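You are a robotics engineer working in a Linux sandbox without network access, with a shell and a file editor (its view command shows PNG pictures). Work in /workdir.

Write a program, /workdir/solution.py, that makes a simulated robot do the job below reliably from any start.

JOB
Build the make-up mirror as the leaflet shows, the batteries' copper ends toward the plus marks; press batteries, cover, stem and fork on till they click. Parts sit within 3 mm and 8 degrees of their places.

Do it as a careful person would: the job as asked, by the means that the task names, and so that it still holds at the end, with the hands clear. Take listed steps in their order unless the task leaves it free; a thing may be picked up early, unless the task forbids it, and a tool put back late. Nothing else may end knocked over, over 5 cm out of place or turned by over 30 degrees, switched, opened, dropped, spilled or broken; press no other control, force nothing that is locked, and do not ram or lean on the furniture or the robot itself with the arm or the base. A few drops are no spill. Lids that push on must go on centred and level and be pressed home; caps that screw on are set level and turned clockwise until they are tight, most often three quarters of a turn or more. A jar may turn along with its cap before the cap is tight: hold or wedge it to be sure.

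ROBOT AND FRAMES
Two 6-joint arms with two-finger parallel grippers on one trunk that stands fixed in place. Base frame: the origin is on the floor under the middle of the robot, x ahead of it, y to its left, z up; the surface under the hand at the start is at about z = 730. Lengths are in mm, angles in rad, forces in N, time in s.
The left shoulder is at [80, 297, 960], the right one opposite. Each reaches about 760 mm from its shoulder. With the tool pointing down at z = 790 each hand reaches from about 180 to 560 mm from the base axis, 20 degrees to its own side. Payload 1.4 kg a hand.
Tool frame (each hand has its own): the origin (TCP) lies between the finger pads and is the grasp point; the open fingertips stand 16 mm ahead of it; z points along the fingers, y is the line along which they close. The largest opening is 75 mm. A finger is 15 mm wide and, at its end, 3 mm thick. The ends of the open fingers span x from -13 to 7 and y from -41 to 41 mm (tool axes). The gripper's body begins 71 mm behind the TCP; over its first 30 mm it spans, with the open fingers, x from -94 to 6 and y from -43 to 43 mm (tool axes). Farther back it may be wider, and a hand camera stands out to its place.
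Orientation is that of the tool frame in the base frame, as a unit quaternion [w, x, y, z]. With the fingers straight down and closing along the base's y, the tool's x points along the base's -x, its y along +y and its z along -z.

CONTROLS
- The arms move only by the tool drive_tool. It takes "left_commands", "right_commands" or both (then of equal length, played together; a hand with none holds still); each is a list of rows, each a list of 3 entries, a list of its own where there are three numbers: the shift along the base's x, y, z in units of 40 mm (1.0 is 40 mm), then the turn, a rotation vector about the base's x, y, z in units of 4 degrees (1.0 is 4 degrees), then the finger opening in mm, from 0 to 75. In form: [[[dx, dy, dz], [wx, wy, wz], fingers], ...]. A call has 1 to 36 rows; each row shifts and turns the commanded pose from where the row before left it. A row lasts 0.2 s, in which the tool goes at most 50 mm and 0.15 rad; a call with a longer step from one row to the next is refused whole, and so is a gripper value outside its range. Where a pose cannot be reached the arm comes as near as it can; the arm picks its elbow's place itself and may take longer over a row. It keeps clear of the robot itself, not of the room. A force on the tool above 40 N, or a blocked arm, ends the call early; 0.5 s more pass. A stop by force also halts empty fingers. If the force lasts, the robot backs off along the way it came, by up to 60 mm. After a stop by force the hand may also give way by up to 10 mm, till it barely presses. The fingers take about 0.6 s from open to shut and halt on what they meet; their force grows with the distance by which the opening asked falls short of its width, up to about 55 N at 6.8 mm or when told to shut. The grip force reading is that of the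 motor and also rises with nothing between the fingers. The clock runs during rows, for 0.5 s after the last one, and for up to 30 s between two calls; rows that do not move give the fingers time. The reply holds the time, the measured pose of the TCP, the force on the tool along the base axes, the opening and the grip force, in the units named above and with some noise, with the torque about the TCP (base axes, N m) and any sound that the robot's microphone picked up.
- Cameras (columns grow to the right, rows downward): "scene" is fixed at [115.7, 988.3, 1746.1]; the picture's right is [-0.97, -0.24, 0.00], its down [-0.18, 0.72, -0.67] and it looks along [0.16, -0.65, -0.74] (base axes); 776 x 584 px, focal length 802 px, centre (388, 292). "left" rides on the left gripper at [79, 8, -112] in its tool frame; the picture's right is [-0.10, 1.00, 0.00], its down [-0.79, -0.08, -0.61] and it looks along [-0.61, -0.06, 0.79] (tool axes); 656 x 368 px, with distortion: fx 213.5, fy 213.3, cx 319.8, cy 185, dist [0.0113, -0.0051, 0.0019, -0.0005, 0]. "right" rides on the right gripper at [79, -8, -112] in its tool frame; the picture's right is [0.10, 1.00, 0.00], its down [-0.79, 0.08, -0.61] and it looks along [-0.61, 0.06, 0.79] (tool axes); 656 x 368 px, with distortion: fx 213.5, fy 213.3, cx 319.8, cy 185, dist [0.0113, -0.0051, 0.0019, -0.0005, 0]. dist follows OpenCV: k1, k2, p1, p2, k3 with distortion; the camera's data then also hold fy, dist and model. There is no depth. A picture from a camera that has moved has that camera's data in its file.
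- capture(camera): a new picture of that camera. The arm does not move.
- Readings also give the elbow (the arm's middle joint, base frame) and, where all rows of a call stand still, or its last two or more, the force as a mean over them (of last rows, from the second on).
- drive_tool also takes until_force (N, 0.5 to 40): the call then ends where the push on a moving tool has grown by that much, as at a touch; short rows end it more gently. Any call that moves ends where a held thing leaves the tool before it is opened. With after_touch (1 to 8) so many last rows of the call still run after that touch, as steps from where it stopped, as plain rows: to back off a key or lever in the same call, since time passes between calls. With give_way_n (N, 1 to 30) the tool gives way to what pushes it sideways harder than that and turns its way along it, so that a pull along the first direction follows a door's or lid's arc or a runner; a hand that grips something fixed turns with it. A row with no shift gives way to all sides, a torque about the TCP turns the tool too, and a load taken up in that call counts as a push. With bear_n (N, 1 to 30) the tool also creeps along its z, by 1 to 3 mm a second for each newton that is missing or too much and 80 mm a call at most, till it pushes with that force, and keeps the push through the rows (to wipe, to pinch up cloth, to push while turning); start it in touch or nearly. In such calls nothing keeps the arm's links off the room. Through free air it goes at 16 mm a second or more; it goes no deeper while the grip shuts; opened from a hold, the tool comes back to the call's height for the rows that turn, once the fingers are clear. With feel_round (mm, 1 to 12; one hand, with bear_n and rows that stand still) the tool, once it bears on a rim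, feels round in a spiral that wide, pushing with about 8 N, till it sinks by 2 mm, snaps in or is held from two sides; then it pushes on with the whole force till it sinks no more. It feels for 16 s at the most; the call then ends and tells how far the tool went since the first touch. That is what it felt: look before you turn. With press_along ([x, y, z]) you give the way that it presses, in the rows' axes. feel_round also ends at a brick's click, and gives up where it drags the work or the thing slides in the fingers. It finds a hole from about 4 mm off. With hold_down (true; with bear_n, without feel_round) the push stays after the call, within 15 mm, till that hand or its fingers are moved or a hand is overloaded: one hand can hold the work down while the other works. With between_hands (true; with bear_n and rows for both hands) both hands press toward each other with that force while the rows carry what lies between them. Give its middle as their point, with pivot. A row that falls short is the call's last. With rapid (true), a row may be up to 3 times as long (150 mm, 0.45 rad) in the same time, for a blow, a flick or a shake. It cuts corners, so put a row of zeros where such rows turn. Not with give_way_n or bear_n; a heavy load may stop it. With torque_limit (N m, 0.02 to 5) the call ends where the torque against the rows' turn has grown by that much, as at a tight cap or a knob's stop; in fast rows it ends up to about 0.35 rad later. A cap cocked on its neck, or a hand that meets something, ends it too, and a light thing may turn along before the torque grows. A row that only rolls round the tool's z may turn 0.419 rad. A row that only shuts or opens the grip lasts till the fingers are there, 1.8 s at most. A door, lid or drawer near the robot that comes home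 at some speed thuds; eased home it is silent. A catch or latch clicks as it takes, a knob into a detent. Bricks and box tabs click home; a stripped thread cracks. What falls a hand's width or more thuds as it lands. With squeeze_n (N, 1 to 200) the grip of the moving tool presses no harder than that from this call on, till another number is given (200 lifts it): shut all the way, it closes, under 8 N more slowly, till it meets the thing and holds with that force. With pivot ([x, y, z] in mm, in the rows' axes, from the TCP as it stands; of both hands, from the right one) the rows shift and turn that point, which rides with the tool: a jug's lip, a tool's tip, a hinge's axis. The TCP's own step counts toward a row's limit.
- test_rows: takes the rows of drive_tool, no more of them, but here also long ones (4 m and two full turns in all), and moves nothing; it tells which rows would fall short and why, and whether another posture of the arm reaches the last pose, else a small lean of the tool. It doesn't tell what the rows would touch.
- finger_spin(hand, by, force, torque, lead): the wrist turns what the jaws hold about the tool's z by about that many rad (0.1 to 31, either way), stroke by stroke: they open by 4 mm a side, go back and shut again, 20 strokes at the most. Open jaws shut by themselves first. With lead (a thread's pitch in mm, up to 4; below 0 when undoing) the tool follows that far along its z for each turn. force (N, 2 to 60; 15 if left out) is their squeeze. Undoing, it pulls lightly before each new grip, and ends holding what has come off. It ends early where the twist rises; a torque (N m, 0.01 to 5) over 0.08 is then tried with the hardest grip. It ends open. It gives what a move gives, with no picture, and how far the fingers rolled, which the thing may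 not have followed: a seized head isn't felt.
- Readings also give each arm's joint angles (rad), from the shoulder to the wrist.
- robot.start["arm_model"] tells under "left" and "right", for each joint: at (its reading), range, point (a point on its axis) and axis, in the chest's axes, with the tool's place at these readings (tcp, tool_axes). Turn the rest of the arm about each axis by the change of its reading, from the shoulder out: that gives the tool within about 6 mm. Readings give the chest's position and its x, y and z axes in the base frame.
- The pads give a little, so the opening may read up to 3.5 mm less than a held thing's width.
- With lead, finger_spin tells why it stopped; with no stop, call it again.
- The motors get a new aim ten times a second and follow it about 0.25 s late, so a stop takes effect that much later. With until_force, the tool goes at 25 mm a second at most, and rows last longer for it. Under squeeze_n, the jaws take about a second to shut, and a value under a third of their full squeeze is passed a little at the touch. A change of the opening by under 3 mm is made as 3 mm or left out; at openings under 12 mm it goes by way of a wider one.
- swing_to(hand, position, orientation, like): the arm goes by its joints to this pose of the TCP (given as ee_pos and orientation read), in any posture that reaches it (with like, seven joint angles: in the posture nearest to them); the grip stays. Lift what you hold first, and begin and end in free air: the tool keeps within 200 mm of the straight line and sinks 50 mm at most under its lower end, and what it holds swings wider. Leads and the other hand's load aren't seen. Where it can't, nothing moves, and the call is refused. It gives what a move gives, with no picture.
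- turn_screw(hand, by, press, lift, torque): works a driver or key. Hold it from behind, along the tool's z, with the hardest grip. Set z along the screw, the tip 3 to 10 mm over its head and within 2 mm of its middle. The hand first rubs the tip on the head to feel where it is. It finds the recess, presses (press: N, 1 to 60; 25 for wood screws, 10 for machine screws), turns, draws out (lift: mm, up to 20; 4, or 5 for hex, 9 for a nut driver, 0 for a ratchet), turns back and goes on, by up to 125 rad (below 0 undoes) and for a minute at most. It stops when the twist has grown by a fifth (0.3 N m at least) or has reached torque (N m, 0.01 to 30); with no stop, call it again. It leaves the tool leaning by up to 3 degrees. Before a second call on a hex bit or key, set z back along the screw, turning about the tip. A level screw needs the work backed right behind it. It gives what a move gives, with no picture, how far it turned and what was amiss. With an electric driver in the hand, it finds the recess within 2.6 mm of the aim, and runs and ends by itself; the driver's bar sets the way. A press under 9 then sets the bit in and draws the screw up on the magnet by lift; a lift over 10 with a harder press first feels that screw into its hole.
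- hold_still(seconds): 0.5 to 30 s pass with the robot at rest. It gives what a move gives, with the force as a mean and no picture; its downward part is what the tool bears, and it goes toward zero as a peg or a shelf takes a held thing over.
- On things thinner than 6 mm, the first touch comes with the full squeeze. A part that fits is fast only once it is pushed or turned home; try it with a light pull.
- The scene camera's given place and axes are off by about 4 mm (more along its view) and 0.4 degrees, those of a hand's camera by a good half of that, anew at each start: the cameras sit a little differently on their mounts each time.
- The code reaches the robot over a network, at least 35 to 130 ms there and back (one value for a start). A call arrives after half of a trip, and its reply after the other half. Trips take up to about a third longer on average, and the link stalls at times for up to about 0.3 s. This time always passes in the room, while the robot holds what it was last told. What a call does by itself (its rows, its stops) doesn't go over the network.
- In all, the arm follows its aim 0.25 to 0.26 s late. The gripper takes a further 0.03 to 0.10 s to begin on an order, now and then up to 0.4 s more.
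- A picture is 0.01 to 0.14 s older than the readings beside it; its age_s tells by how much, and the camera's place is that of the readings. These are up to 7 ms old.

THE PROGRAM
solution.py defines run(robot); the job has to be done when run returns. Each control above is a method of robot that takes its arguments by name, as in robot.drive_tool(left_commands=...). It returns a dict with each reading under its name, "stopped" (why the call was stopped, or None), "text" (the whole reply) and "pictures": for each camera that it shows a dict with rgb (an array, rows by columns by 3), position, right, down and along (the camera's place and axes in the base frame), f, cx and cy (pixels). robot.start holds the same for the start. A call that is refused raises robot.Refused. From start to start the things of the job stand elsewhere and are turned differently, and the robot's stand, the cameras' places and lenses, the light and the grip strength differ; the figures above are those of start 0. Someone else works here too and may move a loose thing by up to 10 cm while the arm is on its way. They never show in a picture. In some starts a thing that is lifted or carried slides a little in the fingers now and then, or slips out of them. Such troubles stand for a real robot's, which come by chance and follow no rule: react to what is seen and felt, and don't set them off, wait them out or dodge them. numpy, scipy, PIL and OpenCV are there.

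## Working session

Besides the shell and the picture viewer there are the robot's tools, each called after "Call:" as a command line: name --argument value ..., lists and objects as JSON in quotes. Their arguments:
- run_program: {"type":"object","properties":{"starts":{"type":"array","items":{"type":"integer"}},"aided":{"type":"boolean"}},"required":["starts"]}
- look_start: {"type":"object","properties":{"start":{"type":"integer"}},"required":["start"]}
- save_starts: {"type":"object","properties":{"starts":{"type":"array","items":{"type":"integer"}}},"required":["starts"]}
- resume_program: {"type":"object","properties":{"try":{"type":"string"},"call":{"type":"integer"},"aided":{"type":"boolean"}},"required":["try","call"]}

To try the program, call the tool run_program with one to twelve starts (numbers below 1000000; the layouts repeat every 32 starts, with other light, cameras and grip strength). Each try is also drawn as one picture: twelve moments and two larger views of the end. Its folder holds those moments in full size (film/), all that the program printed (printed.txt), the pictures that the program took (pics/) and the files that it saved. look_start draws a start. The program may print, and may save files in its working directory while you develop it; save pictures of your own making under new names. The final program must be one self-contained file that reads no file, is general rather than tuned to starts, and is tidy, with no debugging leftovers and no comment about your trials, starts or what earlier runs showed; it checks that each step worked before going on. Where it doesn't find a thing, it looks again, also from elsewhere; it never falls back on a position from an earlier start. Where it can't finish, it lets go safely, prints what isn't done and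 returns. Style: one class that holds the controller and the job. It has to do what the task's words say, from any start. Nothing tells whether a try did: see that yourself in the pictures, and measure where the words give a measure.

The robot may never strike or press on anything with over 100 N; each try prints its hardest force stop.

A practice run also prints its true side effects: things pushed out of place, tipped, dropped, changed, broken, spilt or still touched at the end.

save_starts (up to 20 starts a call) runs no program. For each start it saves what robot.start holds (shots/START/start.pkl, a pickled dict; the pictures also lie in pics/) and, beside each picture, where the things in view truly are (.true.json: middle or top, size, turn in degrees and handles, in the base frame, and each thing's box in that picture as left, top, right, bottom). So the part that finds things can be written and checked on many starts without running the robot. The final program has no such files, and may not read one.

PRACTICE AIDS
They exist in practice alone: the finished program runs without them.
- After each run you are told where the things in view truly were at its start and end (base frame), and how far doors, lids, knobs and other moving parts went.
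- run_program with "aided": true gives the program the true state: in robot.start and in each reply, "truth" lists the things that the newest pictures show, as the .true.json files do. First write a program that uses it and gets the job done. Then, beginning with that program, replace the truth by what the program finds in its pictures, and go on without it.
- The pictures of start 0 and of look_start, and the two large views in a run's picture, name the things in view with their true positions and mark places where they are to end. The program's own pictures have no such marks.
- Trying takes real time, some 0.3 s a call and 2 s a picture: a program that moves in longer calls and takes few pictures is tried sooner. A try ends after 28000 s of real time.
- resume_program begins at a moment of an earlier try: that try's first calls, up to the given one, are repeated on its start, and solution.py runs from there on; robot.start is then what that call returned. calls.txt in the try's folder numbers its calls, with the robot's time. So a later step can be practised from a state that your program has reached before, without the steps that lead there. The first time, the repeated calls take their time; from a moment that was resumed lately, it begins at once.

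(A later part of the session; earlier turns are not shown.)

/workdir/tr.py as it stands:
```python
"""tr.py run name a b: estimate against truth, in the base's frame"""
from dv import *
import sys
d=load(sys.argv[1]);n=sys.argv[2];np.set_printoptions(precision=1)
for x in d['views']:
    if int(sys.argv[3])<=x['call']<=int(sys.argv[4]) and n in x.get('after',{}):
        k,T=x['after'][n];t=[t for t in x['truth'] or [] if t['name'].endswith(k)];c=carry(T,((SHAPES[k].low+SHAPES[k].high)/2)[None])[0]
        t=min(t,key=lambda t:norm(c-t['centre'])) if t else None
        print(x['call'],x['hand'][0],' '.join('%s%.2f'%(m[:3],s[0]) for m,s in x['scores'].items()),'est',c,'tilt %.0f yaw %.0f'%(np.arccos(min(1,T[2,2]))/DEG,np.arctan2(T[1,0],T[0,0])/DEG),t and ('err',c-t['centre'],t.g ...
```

```bash
cd /workdir && ls runs/058_start175 | head -30; cat runs/058_start175/log.txt | cut -c1-220 | tail -90
```

```text
calls.txt
ck_108.pkl
ck_117.pkl
ck_129.pkl
ck_134.pkl
ck_144.pkl
ck_163.pkl
ck_172.pkl
ck_180.pkl
ck_189.pkl
ck_259.pkl
ck_267.pkl
ck_283.pkl
ck_297.pkl
ck_310.pkl
ck_326.pkl
ck_331.pkl
ck_40.pkl
ck_49.pkl
ck_63.pkl
ck_71.pkl
ck_84.pkl
ck_92.pkl
data.pkl
film
film.png
log.txt
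pics
printed.txt
solution.py
  40 plan first  l w14 tilt 0 0 cost 1.0 seat
  58 peck True t0(0.1 -0.6 15.0) (0.1 -0.3 6.5) (-0.4 0.1 5.7) j(-0.6 -0.1 5.3)
  61 press True 2 10N[-0.2 -0.5 -6.2]
  63 first battery DONE  t=138
  63 plan second l w14 tilt 0 0 cost 0.7 seat
  79 peck True t0(0.8 0.2 16.2) (-0.1 -0.7 6.7) (0.1 -0.3 5.9) j(1.0 -1.1 4.9)
  82 press True 2 10N[ 0.8  0.6 -5.8]
  84 second battery DONE  t=175
  84 plan cover l w55 tilt 24 24 cost 0.9 seat
  102 peck True t1(-0.7 0.7 20.9) (-0.1 0.6 14.1) j(-1.8 0.5 7.2) (-0.7 0.5 1.6)
  106 press True 3 16N[-0.8 -0.8 -2.2]
  108 cover DONE  t=221
  108 plan dish r w57 tilt 0 0 cost 0.3 seat
  126 peck True t0(-0.1 1.0 13.2) (0.6 -0.0 1.8) (-0.4 0.9 1.8) j(-0.8 0.3 1.0)
  134 dish DONE [ 0.4  0.8  0.5  0.1 -0.1 -0.1] t=281
  134 plan stem l w18 tilt 42 50 cost 2.6 seat
  156 peck True t0(0.4 0.9 22.9) (1.7 -0.3 13.8) j(-0.5 -1.4 3.8) (-0.0 -0.9 1.9)
  161 press True 4 18N[-0.9 -1.7 -3. ]
  163 stem DONE  t=346
  163 plan fork l w10 tilt 13 19 cost 7.3 spot
  172 plan fork l w10 tilt False 19 cost 5.7 spot
  180 plan fork r w10 tilt 12 80 cost 4.2 seat
  203 peck False t2(-0.9 0.6 20.9) (-1.6 1.1 14.4) j(-1.5 0.4 13.1) j(-1.8 -0.2 12.6)
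  212 peck False t1(-0.5 -0.3 22.8) (-2.1 1.5 14.5) j(-3.2 0.1 14.1) j(-3.2 0.2 14.0)
  219 peck False t0(-0.9 -0.9 19.4) (-2.5 1.0 14.5) j(-2.0 1.0 14.0) j(-3.2 -0.4 13.6)
  225 peck False t1(-1.0 0.4 21.5) (-4.1 1.4 15.1)
  234 peck False t1(-0.5 0.3 20.5) (-2.3 1.4 14.6) j(-3.0 0.8 14.0) j(-2.9 0.2 13.5)
  242 peck False t1(-0.0 -0.1 23.1) (-2.4 1.1 14.5) j(-3.3 -0.2 13.7) j(-2.5 -0.9 12.8)
  250 peck False t1(-0.9 0.4 22.5) (-2.7 1.5 14.5) j(-1.4 1.6 13.8) j(-2.4 -0.4 13.0)
  259 TROUBLE the fork does not go into its seat
  259 plan fork r w10 tilt 2 89 cost 4.6 seat
  279 peck True t1(0.8 -0.4 23.5) (-0.9 0.3 13.4) j(-0.6 -1.0 2.1) (0.1 -0.0 1.4)
  295 press True 3 18N[ 0.2 -1.2 -2. ]
  297 fork DONE  t=619
  297 plan mirror r w14 tilt 42 42 cost 2.7 seat
  323 peck True t3(0.4 -0.3 25.3) (0.5 0.3 13.3) (0.7 0.3 0.3)
  331 mirror DONE [0.8 0.2 0.5 0.1 0.3 0. ] t=697
  335 dish DONE [ 0.3  0.8  0.5  0.1 -0.1 -0.1] t=710
```

```bash
cd /workdir && export OMP_NUM_THREADS=1 OPENBLAS_NUM_THREADS=1; grep -A22 'stem DONE' runs/058_start176/log.txt | cut -c1-200; for r in 175 176; do echo == $r; python tr.py 058_start$r fork 180 330; python tr.py 058_start$r stem 140 330; python tr.py 058_start$r base 190 205; done
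```

```text
  193 stem DONE  t=381
  193 plan fork l w10 tilt 23 70 cost 4.1 seat
  216 peck False t1(0.5 0.2 21.0) (1.4 2.4 15.9) j(-0.6 3.5 14.8) j(0.2 2.9 14.9)
  227 peck False t3(0.5 0.0 20.9) (0.6 1.0 14.9) j(1.1 0.3 14.0) j(0.5 0.7 13.6)
  236 peck False t2(-0.2 -0.6 19.2) (1.4 1.4 14.8) j(0.8 0.8 13.9) j(1.5 0.3 13.8)
  244 peck False t1(-0.3 -1.2 21.1) (0.5 -0.1 13.8) j(0.0 0.5 13.6) j(-0.0 0.0 13.3)
  254 peck False t2(0.4 -0.7 19.1) (1.2 1.4 14.8) j(0.8 1.5 14.9) j(-0.3 2.5 14.3)
  256 upset fork [ 0.5  1.   0.3 -0.4 -0.6 -0. ] 0.53
  260 peck False t1(-0.5 1.9 20.6) (1.9 5.1 16.3)
  268 peck False t1(0.8 1.1 20.8) (1.1 1.3 15.5) j(0.7 0.6 14.2) j(0.1 1.1 14.1)
  277 TROUBLE the fork does not go into its seat
  277 plan fork l w10 tilt 22 69 cost 4.4 seat
  297 peck False t1(0.7 0.3 20.9) (0.4 0.2 13.6) j(-0.5 -4.8 3.3)
  298 upset fork [-0.5 -4.8  0.7 -3.1  0.4  0.2] 0.45
  307 peck True t3(0.1 -0.9 20.2) (0.5 1.2 15.3) j(-1.7 -1.3 4.7) (-1.3 1.3 2.6)
  326 press True 5 20N[-1.3  0.9 -2.2]
  328 fork DONE  t=636
  328 plan mirror r w14 tilt 30 29 cost 3.3 seat
  353 peck True t2(-0.0 -0.1 25.8) (0.5 0.1 6.9) (-0.5 0.0 0.4)
  361 mirror DONE [ 0.3 -0.1  0.1 -0.1  0.   0.1] t=707
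  366 dish DONE [ 0.6  0.6  0.6  0.1 -0.1  0.3] t=724
== 175
180 l boa0.52 bas0.47 for0.65 est [ 393.8 -136.9  752. ] tilt 93 yaw 83 ('err', array([-0.2, -0.9,  1. ]), 93, 83.0) gap 26.4
183 r boa0.78 bas0.63 for0.38 est [ 394.2 -137.3  752. ] tilt 93 yaw 83 ('err', array([ 0.2, -1.3,  1. ]), 93, 83.0) gap 32.0
185 r boa0.82 bas0.64 for0.35 est [ 394.2 -137.2  751.9] tilt 93 yaw 83 ('err', array([ 0.2, -1.2,  0.9]), 93, 83.0) gap 32.0
189 r boa0.81 bas0.69 for0.41 est [ 394.  -138.2  778.6] tilt 93 yaw 83 ('err', array([-0. , -0.2,  0.6]), 93, 83.0) gap 9.6
192 r ste0.44 for0.51 est [468.1  66.9 942. ] tilt 0 yaw 88 ('err', array([ 0.1, -0.1,  1. ]), 0, 88.0) gap 9.6
194 r ste0.40 for0.52 est [468.9  65.  923.1] tilt 0 yaw 88 ('err', array([-0.1, -1. ,  0.1]), 0, 88.0) gap 9.6
196 l boa0.66 bas0.69 ste0.49 for0.44 est [469.4  65.2 923.4] tilt 0 yaw 88 ('err', array([ 0.4, -0.8,  0.4]), 0, 88.0) gap 0.0
204 r ste0.40 for0.51 est [469.5  66.  920.9] tilt 1 yaw 89 ('err', array([ 0.5, -0. ,  0.9]), 1, 89.0) gap 9.6
206 l boa0.70 bas0.78 ste0.31 for0.45 est [469.   65.9 920.9] tilt 0 yaw 89 ('err', array([-0. , -0.1,  0.9]), 1, 89.0) gap 0.0
213 r ste0.41 for0.48 est [470.5  66.6 922.1] tilt 0 yaw 89 ('err', array([-0.5, -0.4,  0.1]), 1, 89.0) gap 9.6
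214 l boa0.72 bas0.78 ste0.35 for0.42 est [470.6  66.5 922.3] tilt 1 yaw 89 ('err', array([-0.4, -0.5,  0.3]), 1, 89.0) gap 0.0
220 r ste0.39 for0.49 est [470.9  66.3 922.1] tilt 0 yaw 89 ('err', array([-0.1, -0.7,  1.1]), 0, 89.0) gap 9.6
221 l boa0.69 bas0.79 ste0.33 for0.42 est [470.5  66.5 922.1] tilt 0 yaw 89 ('err', array([-0.5, -0.5,  1.1]), 0, 89.0) gap 0.0
226 r ste0.43 for0.48 est [469.1  66.6 923.3] tilt 0 yaw 89 ('err', array([-0.9, -0.4,  1.3]), 1, 89.0) gap 9.6
228 l boa0.70 bas0.82 ste0.36 for0.46 est [469.3  66.6 923.3] tilt 0 yaw 89 ('err', array([-0.7, -0.4,  1.3]), 1, 89.0) gap 0.0
235 r ste0.41 for0.51 est [469.2  65.7 922.9] tilt 1 yaw 89 ('err', array([-0.8, -0.3,  0.9]), 1, 89.0) gap 9.6
236 l boa0.70 bas0.82 ste0.37 for0.45 est [469.2  65.7 923. ] tilt 1 yaw 89 ('err', array([-0.8, -0.3,  1. ]), 1, 89.0) gap 0.0
243 r ste0.41 for0.51 est [468.2  67.1 923.3] tilt 1 yaw 89 ('err', array([-0.8, -0.9,  0.3]), 1, 89.0) gap 9.6
244 l boa0.69 bas0.83 for0.47 est [468.4  67.  923.5] tilt 0 yaw 89 ('err', array([-0.6, -1. ,  1.5]), 1, 89.0) gap 0.0
254 r boa0.78 bas0.64 for0.42 est [ 394.3 -135.9  782.7] tilt 94 yaw 83 ('err', array([-0.7, -0.9,  0.7]), 93, 83.0) gap 9.6
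259 r boa0.81 bas0.65 for0.40 est [ 394.3 -137.   751.3] tilt 93 yaw 83 ('err', array([ 0.3, -1. ,  0.3]), 93, 83.0) gap 26.4
261 r boa0.76 bas0.59 for0.48 est [ 394.1 -137.2  751.7] tilt 93 yaw 83 ('err', array([ 0.1, -1.2,  0.7]), 93, 83.0) gap 32.4
263 r boa0.76 bas0.57 for0.47 est [ 394.  -137.1  751.8] tilt 93 yaw 83 ('err', array([-0. , -1.1,  0.8]), 93, 83.0) gap 32.4
267 r boa0.72 bas0.56 for0.46 est [ 393.9 -137.5  776.9] tilt 93 yaw 83 ('err', array([-0.1, -0.5,  0.9]), 93, 83.0) gap 9.6
270 r ste0.28 for0.41 est [471.   65.8 941.9] tilt 0 yaw 89 ('err', array([ 0. , -0.2,  0.9]), 0, 89.0) gap 9.6
272 r ste0.36 for0.43 est [470.4  67.1 923.9] tilt 1 yaw 89 ('err', array([-1.6,  0.1,  0.9]), 1, 89.0) gap 9.6
274 l boa0.71 bas0.70 ste0.46 for0.51 est [470.6  67.  924.1] tilt 1 yaw 89 ('err', array([-1.4, -0. ,  1.1]), 1, 89.0) gap 0.0
283 r ste0.53 for0.42 est [471.   66.  897.8] tilt 0 yaw 89 ('err', array([-1. , -0. ,  0.8]), 0, 89.0) gap 26.4
288 l boa0.69 bas0.82 ste0.30 for0.53 est [471.5  66.  898. ] tilt 0 yaw 89 ('err', array([-0.5, -0. ,  1. ]), 0, 89.0) gap 0.0
301 r boa0.72 bas0.58 mir0.53 est [471.3  65.7 896.8] tilt 0 yaw -91 ('err', array([-0.7, -0.3,  0.8]), 0, 89.0) gap 36.4
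303 r boa0.74 bas0.52 mir0.45 est [471.3  65.6 896.8] tilt 0 yaw -91 ('err', array([-0.7, -0.4,  0.8]), 0, 89.0) gap 36.4
308 r boa0.76 bas0.59 mir0.39 est [471.3  65.7 896.7] tilt 0 yaw -91 ('err', array([-0.7, -0.3,  0.7]), 0, 89.0) gap 13.6
310 r boa0.78 bas0.61 mir0.40 est [471.4  65.8 896.7] tilt 0 yaw -91 ('err', array([-0.6, -0.2,  0.7]), 0, 89.0) gap 13.6
313 r boa0.77 bas0.89 for0.46 mir0.41 est [471.5  65.6 896.8] tilt 0 yaw -91 ('err', array([-0.5, -0.4,  0.8]), 0, 89.0) gap 13.6
315 r boa0.77 bas0.87 for0.46 mir0.43 est [471.5  65.5 896.8] tilt 0 yaw -91 ('err', array([-0.5, -0.5,  0.8]), 0, 89.0) gap 13.6
317 l boa0.67 bas0.68 ste0.33 for0.59 mir0.41 est [471.5  65.8 896.9] tilt 0 yaw -91 ('err', array([-0.5, -0.2,  0.9]), 0, 89.0) gap 0.0
329 l boa0.73 bas0.86 ste0.31 for0.43 mir0.45 est [471.3  65.7 896.9] tilt 0 yaw -91 ('err', array([-0.7, -0.3,  0.9]), 0, 89.0) gap 0.0
144 l boa0.62 bas0.60 ste0.37 est [ 483.3 -116.5  775.6] tilt 92 yaw 176 ('err', array([0.3, 2.5, 1.6]), 92, -2.0) gap 16.8
148 l boa0.67 bas0.87 ste0.41 est [472.4  64.2 857.6] tilt 0 yaw -92 ('err', array([-0.6,  0.2,  3.6]), 0, 88.0) gap 16.8
150 l boa0.68 bas0.87 ste0.42 est [471.3  64.7 838.7] tilt 0 yaw -92 ('err', array([-0.7, -0.3,  3.7]), 0, 88.0) gap 16.8
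152 r boa0.62 bas0.44 ste0.41 est [471.4  64.1 836.2] tilt 0 yaw -92 ('err', array([-0.6, -0.9,  1.2]), 0, 88.0) gap 0.0
166 l boa0.71 for0.45 est [470.7  65.2 811.5] tilt 0 yaw -92 ('err', array([-0.3, -0.8, -0.5]), 0, 89.0) gap 33.6
168 l boa0.76 for0.48 est [470.7  65.1 811.5] tilt 0 yaw -92 ('err', array([-0.3, -0.9, -0.5]), 0, 89.0) gap 33.6
172 l boa0.74 for0.43 est [470.7  65.1 811.5] tilt 0 yaw -92 ('err', array([-0.3, -0.9, -0.5]), 0, 89.0) gap 9.6
175 l boa0.58 bas0.48 for0.60 est [470.6  65.2 811.5] tilt 0 yaw -92 ('err', array([-0.4, -0.8, -0.5]), 0, 89.0) gap 9.6
180 l boa0.52 bas0.47 for0.65 est [470.7  65.3 811.5] tilt 0 yaw -92 ('err', array([-0.3, -0.7, -0.5]), 0, 89.0) gap 26.4
183 r boa0.78 bas0.63 for0.38 est [470.7  65.3 811.5] tilt 0 yaw -92 ('err', array([-0.3, -0.7, -0.5]), 0, 89.0) gap 32.0
185 r boa0.82 bas0.64 for0.35 est [470.7  65.3 811.5] tilt 0 yaw -92 ('err', array([-0.3, -0.7, -0.5]), 0, 89.0) gap 32.0
189 r boa0.81 bas0.69 for0.41 est [470.8  65.4 811.5] tilt 0 yaw -92 ('err', array([-0.2, -0.6, -0.5]), 0, 89.0) gap 9.6
192 r ste0.44 for0.51 est [470.9  65.2 811.6] tilt 0 yaw -92 ('err', array([-0.1, -0.8, -0.4]), 0, 89.0) gap 9.6
194 r ste0.40 for0.52 est [470.9  65.2 811.7] tilt 0 yaw -92 ('err', array([-0.1, -0.8, -0.3]), 0, 89.0) gap 9.6
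196 l boa0.66 bas0.69 ste0.49 for0.44 est [470.9  65.2 811.7] tilt 0 yaw -92 ('err', array([-0.1, -0.8, -0.3]), 0, 89.0) gap 0.0
204 r ste0.40 for0.51 est [471.1  65.1 811.7] tilt 0 yaw -91 ('err', array([ 0.1, -0.9, -0.3]), 0, 89.0) gap 9.6
206 l boa0.70 bas0.78 ste0.31 for0.45 est [471.   65.1 811.9] tilt 0 yaw -91 ('err', array([-0. , -0.9, -0.1]), 0, 89.0) gap 0.0
213 r ste0.41 for0.48 est [470.9  65.2 811.9] tilt 0 yaw -91 ('err', array([-0.1, -0.8, -0.1]), 0, 89.0) gap 9.6
214 l boa0.72 bas0.78 ste0.35 for0.42 est [470.9  65.2 812. ] tilt 0 yaw -91 ('err', array([-0.1, -0.8, -0. ]), 0, 89.0) gap 0.0
220 r ste0.39 for0.49 est [471.  65. 812.] tilt 0 yaw -91 ('err', array([-0., -1., -0.]), 0, 89.0) gap 9.6
221 l boa0.69 bas0.79 ste0.33 for0.42 est [470.8  65.2 812. ] tilt 0 yaw -91 ('err', array([-0.2, -0.8,  0. ]), 0, 89.0) gap 0.0
226 r ste0.43 for0.48 est [470.9  65.3 812.1] tilt 0 yaw -91 ('err', array([-0.1, -0.7,  0.1]), 0, 89.0) gap 9.6
228 l boa0.70 bas0.82 ste0.36 for0.46 est [470.9  65.4 812.1] tilt 0 yaw -91 ('err', array([-0.1, -0.6,  0.1]), 0, 89.0) gap 0.0
235 r ste0.41 for0.51 est [470.9  65.3 812.1] tilt 0 yaw -91 ('err', array([-0.1, -0.7,  0.1]), 0, 89.0) gap 9.6
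236 l boa0.70 bas0.82 ste0.37 for0.45 est [471.   65.4 812.2] tilt 0 yaw -91 ('err', array([ 0. , -0.6,  0.2]), 0, 89.0) gap 0.0
243 r ste0.41 for0.51 est [471.   65.4 812.2] tilt 0 yaw -91 ('err', array([-1. , -0.6,  0.2]), 0, 89.0) gap 9.6
244 l boa0.69 bas0.83 for0.47 est [471.2  65.4 812.2] tilt 0 yaw -91 ('err', array([-0.8, -0.6,  0.2]), 0, 89.0) gap 0.0
254 r boa0.78 bas0.64 for0.42 est [471.2  65.6 812.2] tilt 0 yaw -91 ('err', array([-0.8, -0.4,  0.2]), 0, 89.0) gap 9.6
259 r boa0.81 bas0.65 for0.40 est [471.2  65.5 812.2] tilt 0 yaw -91 ('err', array([-0.8, -0.5,  0.2]), 0, 89.0) gap 26.4
261 r boa0.76 bas0.59 for0.48 est [471.2  65.5 812.2] tilt 0 yaw -91 ('err', array([-0.8, -0.5,  0.2]), 0, 89.0) gap 32.4
263 r boa0.76 bas0.57 for0.47 est [471.2  65.5 812.2] tilt 0 yaw -91 ('err', array([-0.8, -0.5,  0.2]), 0, 89.0) gap 32.4
267 r boa0.72 bas0.56 for0.46 est [471.3  65.7 812.2] tilt 0 yaw -91 ('err', array([-0.7, -0.3,  0.2]), 0, 89.0) gap 9.6
270 r ste0.28 for0.41 est [471.3  65.6 812.2] tilt 0 yaw -91 ('err', array([-0.7, -0.4,  0.2]), 0, 89.0) gap 9.6
272 r ste0.36 for0.43 est [471.3  65.6 812.2] tilt 0 yaw -91 ('err', array([-0.7, -0.4,  0.2]), 0, 89.0) gap 9.6
274 l boa0.71 bas0.70 ste0.46 for0.51 est [471.2  65.8 812.2] tilt 0 yaw -91 ('err', array([-0.8, -0.2,  0.2]), 0, 89.0) gap 0.0
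283 r ste0.53 for0.42 est [471.2  65.8 812.2] tilt 0 yaw -91 ('err', array([-0.8, -0.2,  0.2]), 0, 89.0) gap 26.4
288 l boa0.69 bas0.82 ste0.30 for0.53 est [471.3  65.8 812.3] tilt 0 yaw -91 ('err', array([-0.7, -0.2,  0.3]), 0, 89.0) gap 0.0
301 r boa0.72 bas0.58 mir0.53 est [471.3  65.8 812.3] tilt 0 yaw -91 ('err', array([-0.7, -0.2,  0.3]), 0, 89.0) gap 36.4
303 r boa0.74 bas0.52 mir0.45 est [471.3  65.8 812.3] tilt 0 yaw -91 ('err', array([-0.7, -0.2,  0.3]), 0, 89.0) gap 36.4
308 r boa0.76 bas0.59 mir0.39 est [471.4  65.9 812.2] tilt 0 yaw -91 ('err', array([-0.6, -0.1,  0.2]), 0, 89.0) gap 13.6
310 r boa0.78 bas0.61 mir0.40 est [471.4  65.9 812.2] tilt 0 yaw -91 ('err', array([-0.6, -0.1,  0.2]), 0, 89.0) gap 13.6
313 r boa0.77 bas0.89 for0.46 mir0.41 est [471.2  65.6 812.3] tilt 0 yaw -91 ('err', array([-0.8, -0.4,  0.3]), 0, 89.0) gap 13.6
315 r boa0.77 bas0.87 for0.46 mir0.43 est [471.2  65.6 812.3] tilt 0 yaw -91 ('err', array([-0.8, -0.4,  0.3]), 0, 89.0) gap 13.6
317 l boa0.67 bas0.68 ste0.33 for0.59 mir0.41 est [471.3  65.8 812.3] tilt 0 yaw -91 ('err', array([-0.7, -0.2,  0.3]), 0, 89.0) gap 0.0
329 l boa0.73 bas0.86 ste0.31 for0.43 mir0.45 est [471.1  65.7 812.3] tilt 0 yaw -91 ('err', array([-0.9, -0.3,  0.3]), 0, 89.0) gap 0.0
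192 r ste0.44 for0.51 est [470.7  65.3 758.9] tilt 0 yaw -92 ('err', array([-0.3, -0.7,  0.9]), 0, -92.0) gap 9.6
194 r ste0.40 for0.52 est [470.7  65.3 758.9] tilt 0 yaw -92 ('err', array([-0.3, -0.7,  0.9]), 0, -92.0) gap 9.6
196 l boa0.66 bas0.69 ste0.49 for0.44 est [470.9  65.5 758.9] tilt 0 yaw -92 ('err', array([-0.1, -0.5,  0.9]), 0, -92.0) gap 0.0
204 r ste0.40 for0.51 est [471.   65.3 758.9] tilt 0 yaw -92 ('err', array([-0. , -0.7,  0.9]), 0, -92.0) gap 9.6
== 176
180 r boa0.63 bas0.78 ste0.39 est [564.1 163.  750.4] tilt 93 yaw 159 ('err', array([ 1.1, -5. , -0.6]), 93, 159.0) gap 17.0
182 l boa0.41 bas0.47 ste0.52 est [563.9 163.2 750.4] tilt 93 yaw 159 ('err', array([ 0.9, -4.8, -0.6]), 93, 159.0) gap 0.0
196 l boa0.57 for0.49 est [563.7 163.8 750.9] tilt 94 yaw 159 ('err', array([ 0.7, -4.2, -0.1]), 93, 159.0) gap 31.9
198 l boa0.63 for0.49 est [563.2 163.6 750.5] tilt 94 yaw 159 ('err', array([ 0.2, -4.4, -0.5]), 93, 159.0) gap 31.9
203 l boa0.59 for0.54 est [558.8 164.9 776.6] tilt 93 yaw 160 ('err', array([-0.2, -4.1, -0.4]), 93, 160.0) gap 9.4
206 l ste0.37 for0.50 est [ 499.3 -122.8  941.1] tilt 1 yaw 87 ('err', array([-1.7, -4.8,  0.1]), 1, 88.0) gap 9.4
208 l ste0.36 for0.49 est [ 499.8 -122.9  923. ] tilt 1 yaw 87 ('err', array([-2.2, -4.9,  0. ]), 0, 88.0) gap 9.4
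210 r boa0.61 bas0.85 ste0.38 for0.41 est [ 500.8 -122.6  923.6] tilt 0 yaw 88 ('err', array([-2.2, -5.6,  0.6]), 0, 88.0) gap 0.0
217 l ste0.33 for0.47 est [ 501.1 -122.7  921.4] tilt 0 yaw 87 ('err', array([ 0.1, -3.7,  0.4]), 0, 88.0) gap 9.4
219 r boa0.62 bas0.89 ste0.36 for0.47 est [ 500.3 -122.4  920.4] tilt 0 yaw 87 ('err', array([-0.7, -3.4,  0.4]), 0, 88.0) gap 0.0
228 l ste0.33 for0.48 est [ 501.6 -121.7  920.7] tilt 0 yaw 87 ('err', array([-1.4, -4.7,  0.7]), 0, 88.0) gap 9.4
229 r boa0.63 bas0.89 ste0.38 for0.46 est [ 501.7 -121.7  920.8] tilt 0 yaw 87 ('err', array([-1.3, -4.7,  0.8]), 0, 88.0) gap 0.0
237 l ste0.36 for0.46 est [ 501.3 -122.3  922.5] tilt 1 yaw 88 ('err', array([-0.7, -4.3,  0.5]), 0, 88.0) gap 9.4
238 r boa0.62 bas0.88 ste0.35 for0.47 est [ 501.3 -122.3  922.6] tilt 0 yaw 88 ('err', array([-0.7, -4.3,  0.6]), 0, 88.0) gap 0.0
245 l ste0.35 for0.45 est [ 501.  -121.9  922.4] tilt 0 yaw 88 ('err', array([-2. , -4.9,  0.4]), 0, 88.0) gap 9.4
247 r boa0.64 bas0.85 ste0.32 for0.52 est [ 501.3 -121.6  922.2] tilt 0 yaw 88 ('err', array([-1.7, -4.6,  1.2]), 0, 88.0) gap 0.0
255 l ste0.34 for0.48 est [ 502.4 -120.2  921.8] tilt 1 yaw 88 ('err', array([ 0.4, -3.2,  0.8]), 0, 88.0) gap 9.4
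256 r boa0.61 bas0.84 ste0.37 for0.53 est [ 501.1 -120.1  922.2] tilt 1 yaw 88 ('err', array([-0.9, -4.1,  1.2]), 0, 88.0) gap 0.0
261 l ste0.35 for0.45 est [ 502.7 -120.8  921.2] tilt 1 yaw 88 ('err', array([-1.3, -4.8,  1.2]), 1, 88.0) gap 9.4
262 r boa0.63 bas0.84 ste0.38 for0.54 est [ 503.2 -120.7  921.3] tilt 1 yaw 88 ('err', array([-0.8, -4.7,  1.3]), 1, 88.0) gap 0.0
272 l boa0.60 for0.52 est [561.9 163.8 780.5] tilt 94 yaw 159 ('err', array([-0.1, -4.2,  0.5]), 94, 160.0) gap 9.4
277 l boa0.60 for0.51 est [564.4 163.1 750.6] tilt 93 yaw 160 ('err', array([ 0.4, -4.9, -0.4]), 93, 160.0) gap 26.4
279 l boa0.63 for0.46 est [564.5 163.2 750.6] tilt 93 yaw 160 ('err', array([ 0.5, -4.8, -0.4]), 93, 160.0) gap 32.4
281 l boa0.65 for0.48 est [564.1 163.1 750.7] tilt 93 yaw 160 ('err', array([ 0.1, -4.9, -0.3]), 93, 160.0) gap 32.4
285 l boa0.67 for0.53 est [568.4 163.3 776.4] tilt 93 yaw 161 ('err', array([ 0.4, -3.7, -0.6]), 92, 161.0) gap 9.6
288 l ste0.41 for0.48 est [ 500.  -121.5  940.2] tilt 1 yaw 88 ('err', array([-1. , -4.5,  1.2]), 0, 89.0) gap 9.6
290 l ste0.35 for0.46 est [ 500.5 -120.6  920. ] tilt 0 yaw 88 ('err', array([-0.5, -4.6,  1. ]), 0, 89.0) gap 9.6
292 r boa0.66 bas0.81 ste0.43 for0.38 est [ 500.8 -120.4  919.5] tilt 0 yaw 88 ('err', array([-0.2, -5.4,  0.5]), 0, 89.0) gap 0.0
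298 l ste0.36 for0.45 est [ 502.8 -123.5  919.5] tilt 2 yaw 88 ('err', array([-0.2, -5.5,  1.5]), 2, 89.0) gap 9.6
300 r boa0.66 bas0.73 ste0.35 for0.52 est [ 502.3 -123.1  919.3] tilt 2 yaw 88 ('err', array([-0.7, -5.1,  1.3]), 2, 89.0) gap 0.0
311 l boa0.75 ste0.30 for0.57 est [ 503.4 -121.6  898.6] tilt 0 yaw 87 ('err', array([ 0.4, -4.6,  1.6]), 0, 88.0) gap 26.6
314 r boa0.67 bas0.82 ste0.26 for0.41 est [ 502.5 -122.   898.7] tilt 0 yaw 88 ('err', array([-0.5, -5. ,  1.7]), 0, 88.0) gap 0.0
146 r boa0.65 bas0.58 dis0.73 est [ 354.2 -337.3  754.1] tilt 91 yaw -0 ('err', array([-1.8, -4.3,  0.1]), 92, 165.0) gap 74.9
148 r boa0.61 bas0.49 dis0.78 est [ 354.  -337.4  754.1] tilt 91 yaw -0 ('err', array([-2. , -4.4,  0.1]), 92, 165.0) gap 74.9
152 r boa0.67 bas0.55 dis0.57 est [ 354.  -337.5  754.1] tilt 91 yaw -0 ('err', array([-2. , -4.5,  0.1]), 92, 165.0) gap 55.9
154 r boa0.53 bas0.64 dis0.48 est [ 353.9 -337.6  754.1] tilt 91 yaw -0 ('err', array([-2.1, -4.6,  0.1]), 92, 165.0) gap 55.9
156 r boa0.53 bas0.61 dis0.55 est [ 353.9 -337.5  754.1] tilt 91 yaw -0 ('err', array([-2.1, -4.5,  0.1]), 92, 165.0) gap 55.9
165 r boa0.69 bas0.70 dis0.64 est [ 353.9 -337.5  754.1] tilt 91 yaw -0 ('err', array([-2.1, -4.5,  0.1]), 92, 165.0) gap 43.9
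167 r boa0.59 bas0.66 dis0.47 est [ 353.9 -337.5  754.1] tilt 91 yaw -0 ('err', array([-2.1, -4.5,  0.1]), 92, 165.0) gap 0.0
169 r boa0.58 bas0.46 ste0.43 est [ 353.6 -337.3  754. ] tilt 92 yaw -14 ('err', array([-2.4, -4.3, -0. ]), 92, 165.0) gap 42.5
171 r boa0.57 bas0.38 ste0.46 est [ 353.7 -337.2  754. ] tilt 92 yaw -15 ('err', array([-2.3, -4.2, -0. ]), 92, 165.0) gap 42.5
175 r boa0.63 bas0.48 ste0.42 est [ 354.5 -337.1  782.3] tilt 91 yaw -18 ('err', array([-2.5, -3.1, -0.7]), 92, 164.0) gap 17.0
178 r boa0.61 bas0.81 ste0.38 est [ 501.5 -121.7  860. ] tilt 1 yaw 87 ('err', array([-1.5, -4.7, -0. ]), 1, -90.0) gap 17.0
180 r boa0.63 bas0.78 ste0.39 est [ 502.6 -120.5  840.1] tilt 1 yaw 87 ('err', array([-1.4, -3.5,  0.1]), 0, -90.0) gap 17.0
182 l boa0.41 bas0.47 ste0.52 est [ 502.4 -121.   840.2] tilt 1 yaw 87 ('err', array([-1.6, -4. ,  0.2]), 0, -90.0) gap 0.0
196 l boa0.57 for0.49 est [ 500.8 -120.8  811.5] tilt 0 yaw -93 ('err', array([-1.2, -4.8, -0.5]), 0, -90.0) gap 31.9
198 l boa0.63 for0.49 est [ 500.6 -120.7  811.5] tilt 0 yaw -93 ('err', array([-1.4, -4.7, -0.5]), 0, -90.0) gap 31.9
203 l boa0.59 for0.54 est [ 500.6 -120.6  811.5] tilt 0 yaw -93 ('err', array([-1.4, -4.6, -0.5]), 0, -90.0) gap 9.4
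206 l ste0.37 for0.50 est [ 500.5 -121.   811.5] tilt 0 yaw -93 ('err', array([-1.5, -5. , -0.5]), 0, -90.0) gap 9.4
208 l ste0.36 for0.49 est [ 500.6 -121.3  811.5] tilt 0 yaw -93 ('err', array([-1.4, -5.3, -0.5]), 0, -90.0) gap 9.4
210 r boa0.61 bas0.85 ste0.38 for0.41 est [ 500.9 -121.1  811.7] tilt 0 yaw -93 ('err', array([-1.1, -5.1, -0.3]), 0, -90.0) gap 0.0
217 l ste0.33 for0.47 est [ 501.4 -120.5  811.8] tilt 0 yaw -92 ('err', array([-0.6, -4.5, -0.2]), 0, -90.0) gap 9.4
219 r boa0.62 bas0.89 ste0.36 for0.47 est [ 501.4 -120.7  811.8] tilt 0 yaw -93 ('err', array([-0.6, -4.7, -0.2]), 0, -90.0) gap 0.0
228 l ste0.33 for0.48 est [ 501.3 -121.   811.8] tilt 0 yaw -92 ('err', array([-0.7, -5. , -0.2]), 0, -90.0) gap 9.4
229 r boa0.63 bas0.89 ste0.38 for0.46 est [ 501.4 -121.   811.8] tilt 0 yaw -92 ('err', array([-0.6, -5. , -0.2]), 0, -90.0) gap 0.0
237 l ste0.36 for0.46 est [ 501.5 -121.   811.9] tilt 0 yaw -92 ('err', array([-1.5, -5. , -0.1]), 0, -90.0) gap 9.4
238 r boa0.62 bas0.88 ste0.35 for0.47 est [ 501.6 -121.   811.9] tilt 0 yaw -92 ('err', array([-1.4, -5. , -0.1]), 0, -90.0) gap 0.0
245 l ste0.35 for0.45 est [ 501.5 -121.4  811.9] tilt 0 yaw -92 ('err', array([-1.5, -5.4, -0.1]), 0, -90.0) gap 9.4
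247 r boa0.64 bas0.85 ste0.32 for0.52 est [ 501.6 -121.3  811.9] tilt 0 yaw -92 ('err', array([-1.4, -5.3, -0.1]), 0, -90.0) gap 0.0
255 l ste0.34 for0.48 est [ 502.1 -120.6  811.9] tilt 0 yaw -92 ('err', array([-0.9, -4.6, -0.1]), 0, -90.0) gap 9.4
256 r boa0.61 bas0.84 ste0.37 for0.53 est [ 502.1 -120.6  811.9] tilt 0 yaw -92 ('err', array([-0.9, -4.6, -0.1]), 0, -90.0) gap 0.0
261 l ste0.35 for0.45 est [ 502.1 -121.   811.9] tilt 0 yaw -92 ('err', array([-0.9, -5. , -0.1]), 0, -90.0) gap 9.4
262 r boa0.63 bas0.84 ste0.38 for0.54 est [ 502.1 -120.9  811.9] tilt 0 yaw -92 ('err', array([-0.9, -4.9, -0.1]), 0, -90.0) gap 0.0
272 l boa0.60 for0.52 est [ 502.2 -120.9  811.9] tilt 0 yaw -92 ('err', array([-0.8, -3.9, -0.1]), 0, -90.0) gap 9.4
277 l boa0.60 for0.51 est [ 502.2 -121.   811.9] tilt 0 yaw -92 ('err', array([-0.8, -4. , -0.1]), 0, -90.0) gap 26.4
279 l boa0.63 for0.46 est [ 502.3 -121.2  811.9] tilt 0 yaw -92 ('err', array([-0.7, -4.2, -0.1]), 0, -90.0) gap 32.4
281 l boa0.65 for0.48 est [ 502.2 -121.1  811.9] tilt 0 yaw -92 ('err', array([-0.8, -4.1, -0.1]), 0, -90.0) gap 32.4
285 l boa0.67 for0.53 est [ 502.3 -121.3  811.9] tilt 0 yaw -92 ('err', array([-0.7, -4.3, -0.1]), 0, -90.0) gap 9.6
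288 l ste0.41 for0.48 est [ 502.2 -121.5  811.9] tilt 0 yaw -92 ('err', array([-0.8, -4.5, -0.1]), 0, -90.0) gap 9.6
290 l ste0.35 for0.46 est [ 502.2 -121.6  811.9] tilt 0 yaw -92 ('err', array([-0.8, -4.6, -0.1]), 0, -90.0) gap 9.6
292 r boa0.66 bas0.81 ste0.43 for0.38 est [ 502.2 -121.7  812. ] tilt 0 yaw -92 ('err', array([-0.8, -4.7, -0. ]), 0, -90.0) gap 0.0
298 l ste0.36 for0.45 est [ 502.2 -121.7  811.9] tilt 0 yaw -92 ('err', array([-0.8, -4.7, -0.1]), 0, -90.0) gap 9.6
300 r boa0.66 bas0.73 ste0.35 for0.52 est [ 502.3 -121.7  812. ] tilt 0 yaw -92 ('err', array([-0.7, -4.7, -0. ]), 0, -90.0) gap 0.0
311 l boa0.75 ste0.30 for0.57 est [ 502.3 -121.7  811.9] tilt 0 yaw -92 ('err', array([-0.7, -4.7, -0.1]), 0, -90.0) gap 26.6
314 r boa0.67 bas0.82 ste0.26 for0.41 est [ 502.4 -121.9  812. ] tilt 0 yaw -92 ('err', array([-0.6, -4.9, -0. ]), 0, -90.0) gap 0.0
196 l boa0.57 for0.49 est [ 500.8 -120.8  758.9] tilt 0 yaw -93 ('err', array([-1.2, -4.8,  0.9]), 0, -92.0) gap 31.9
198 l boa0.63 for0.49 est [ 500.6 -120.7  758.9] tilt 0 yaw -93 ('err', array([-1.4, -4.7,  0.9]), 0, -92.0) gap 31.9
203 l boa0.59 for0.54 est [ 500.6 -120.6  758.9] tilt 0 yaw -93 ('err', array([-1.4, -4.6,  0.9]), 0, -92.0) gap 9.4
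```

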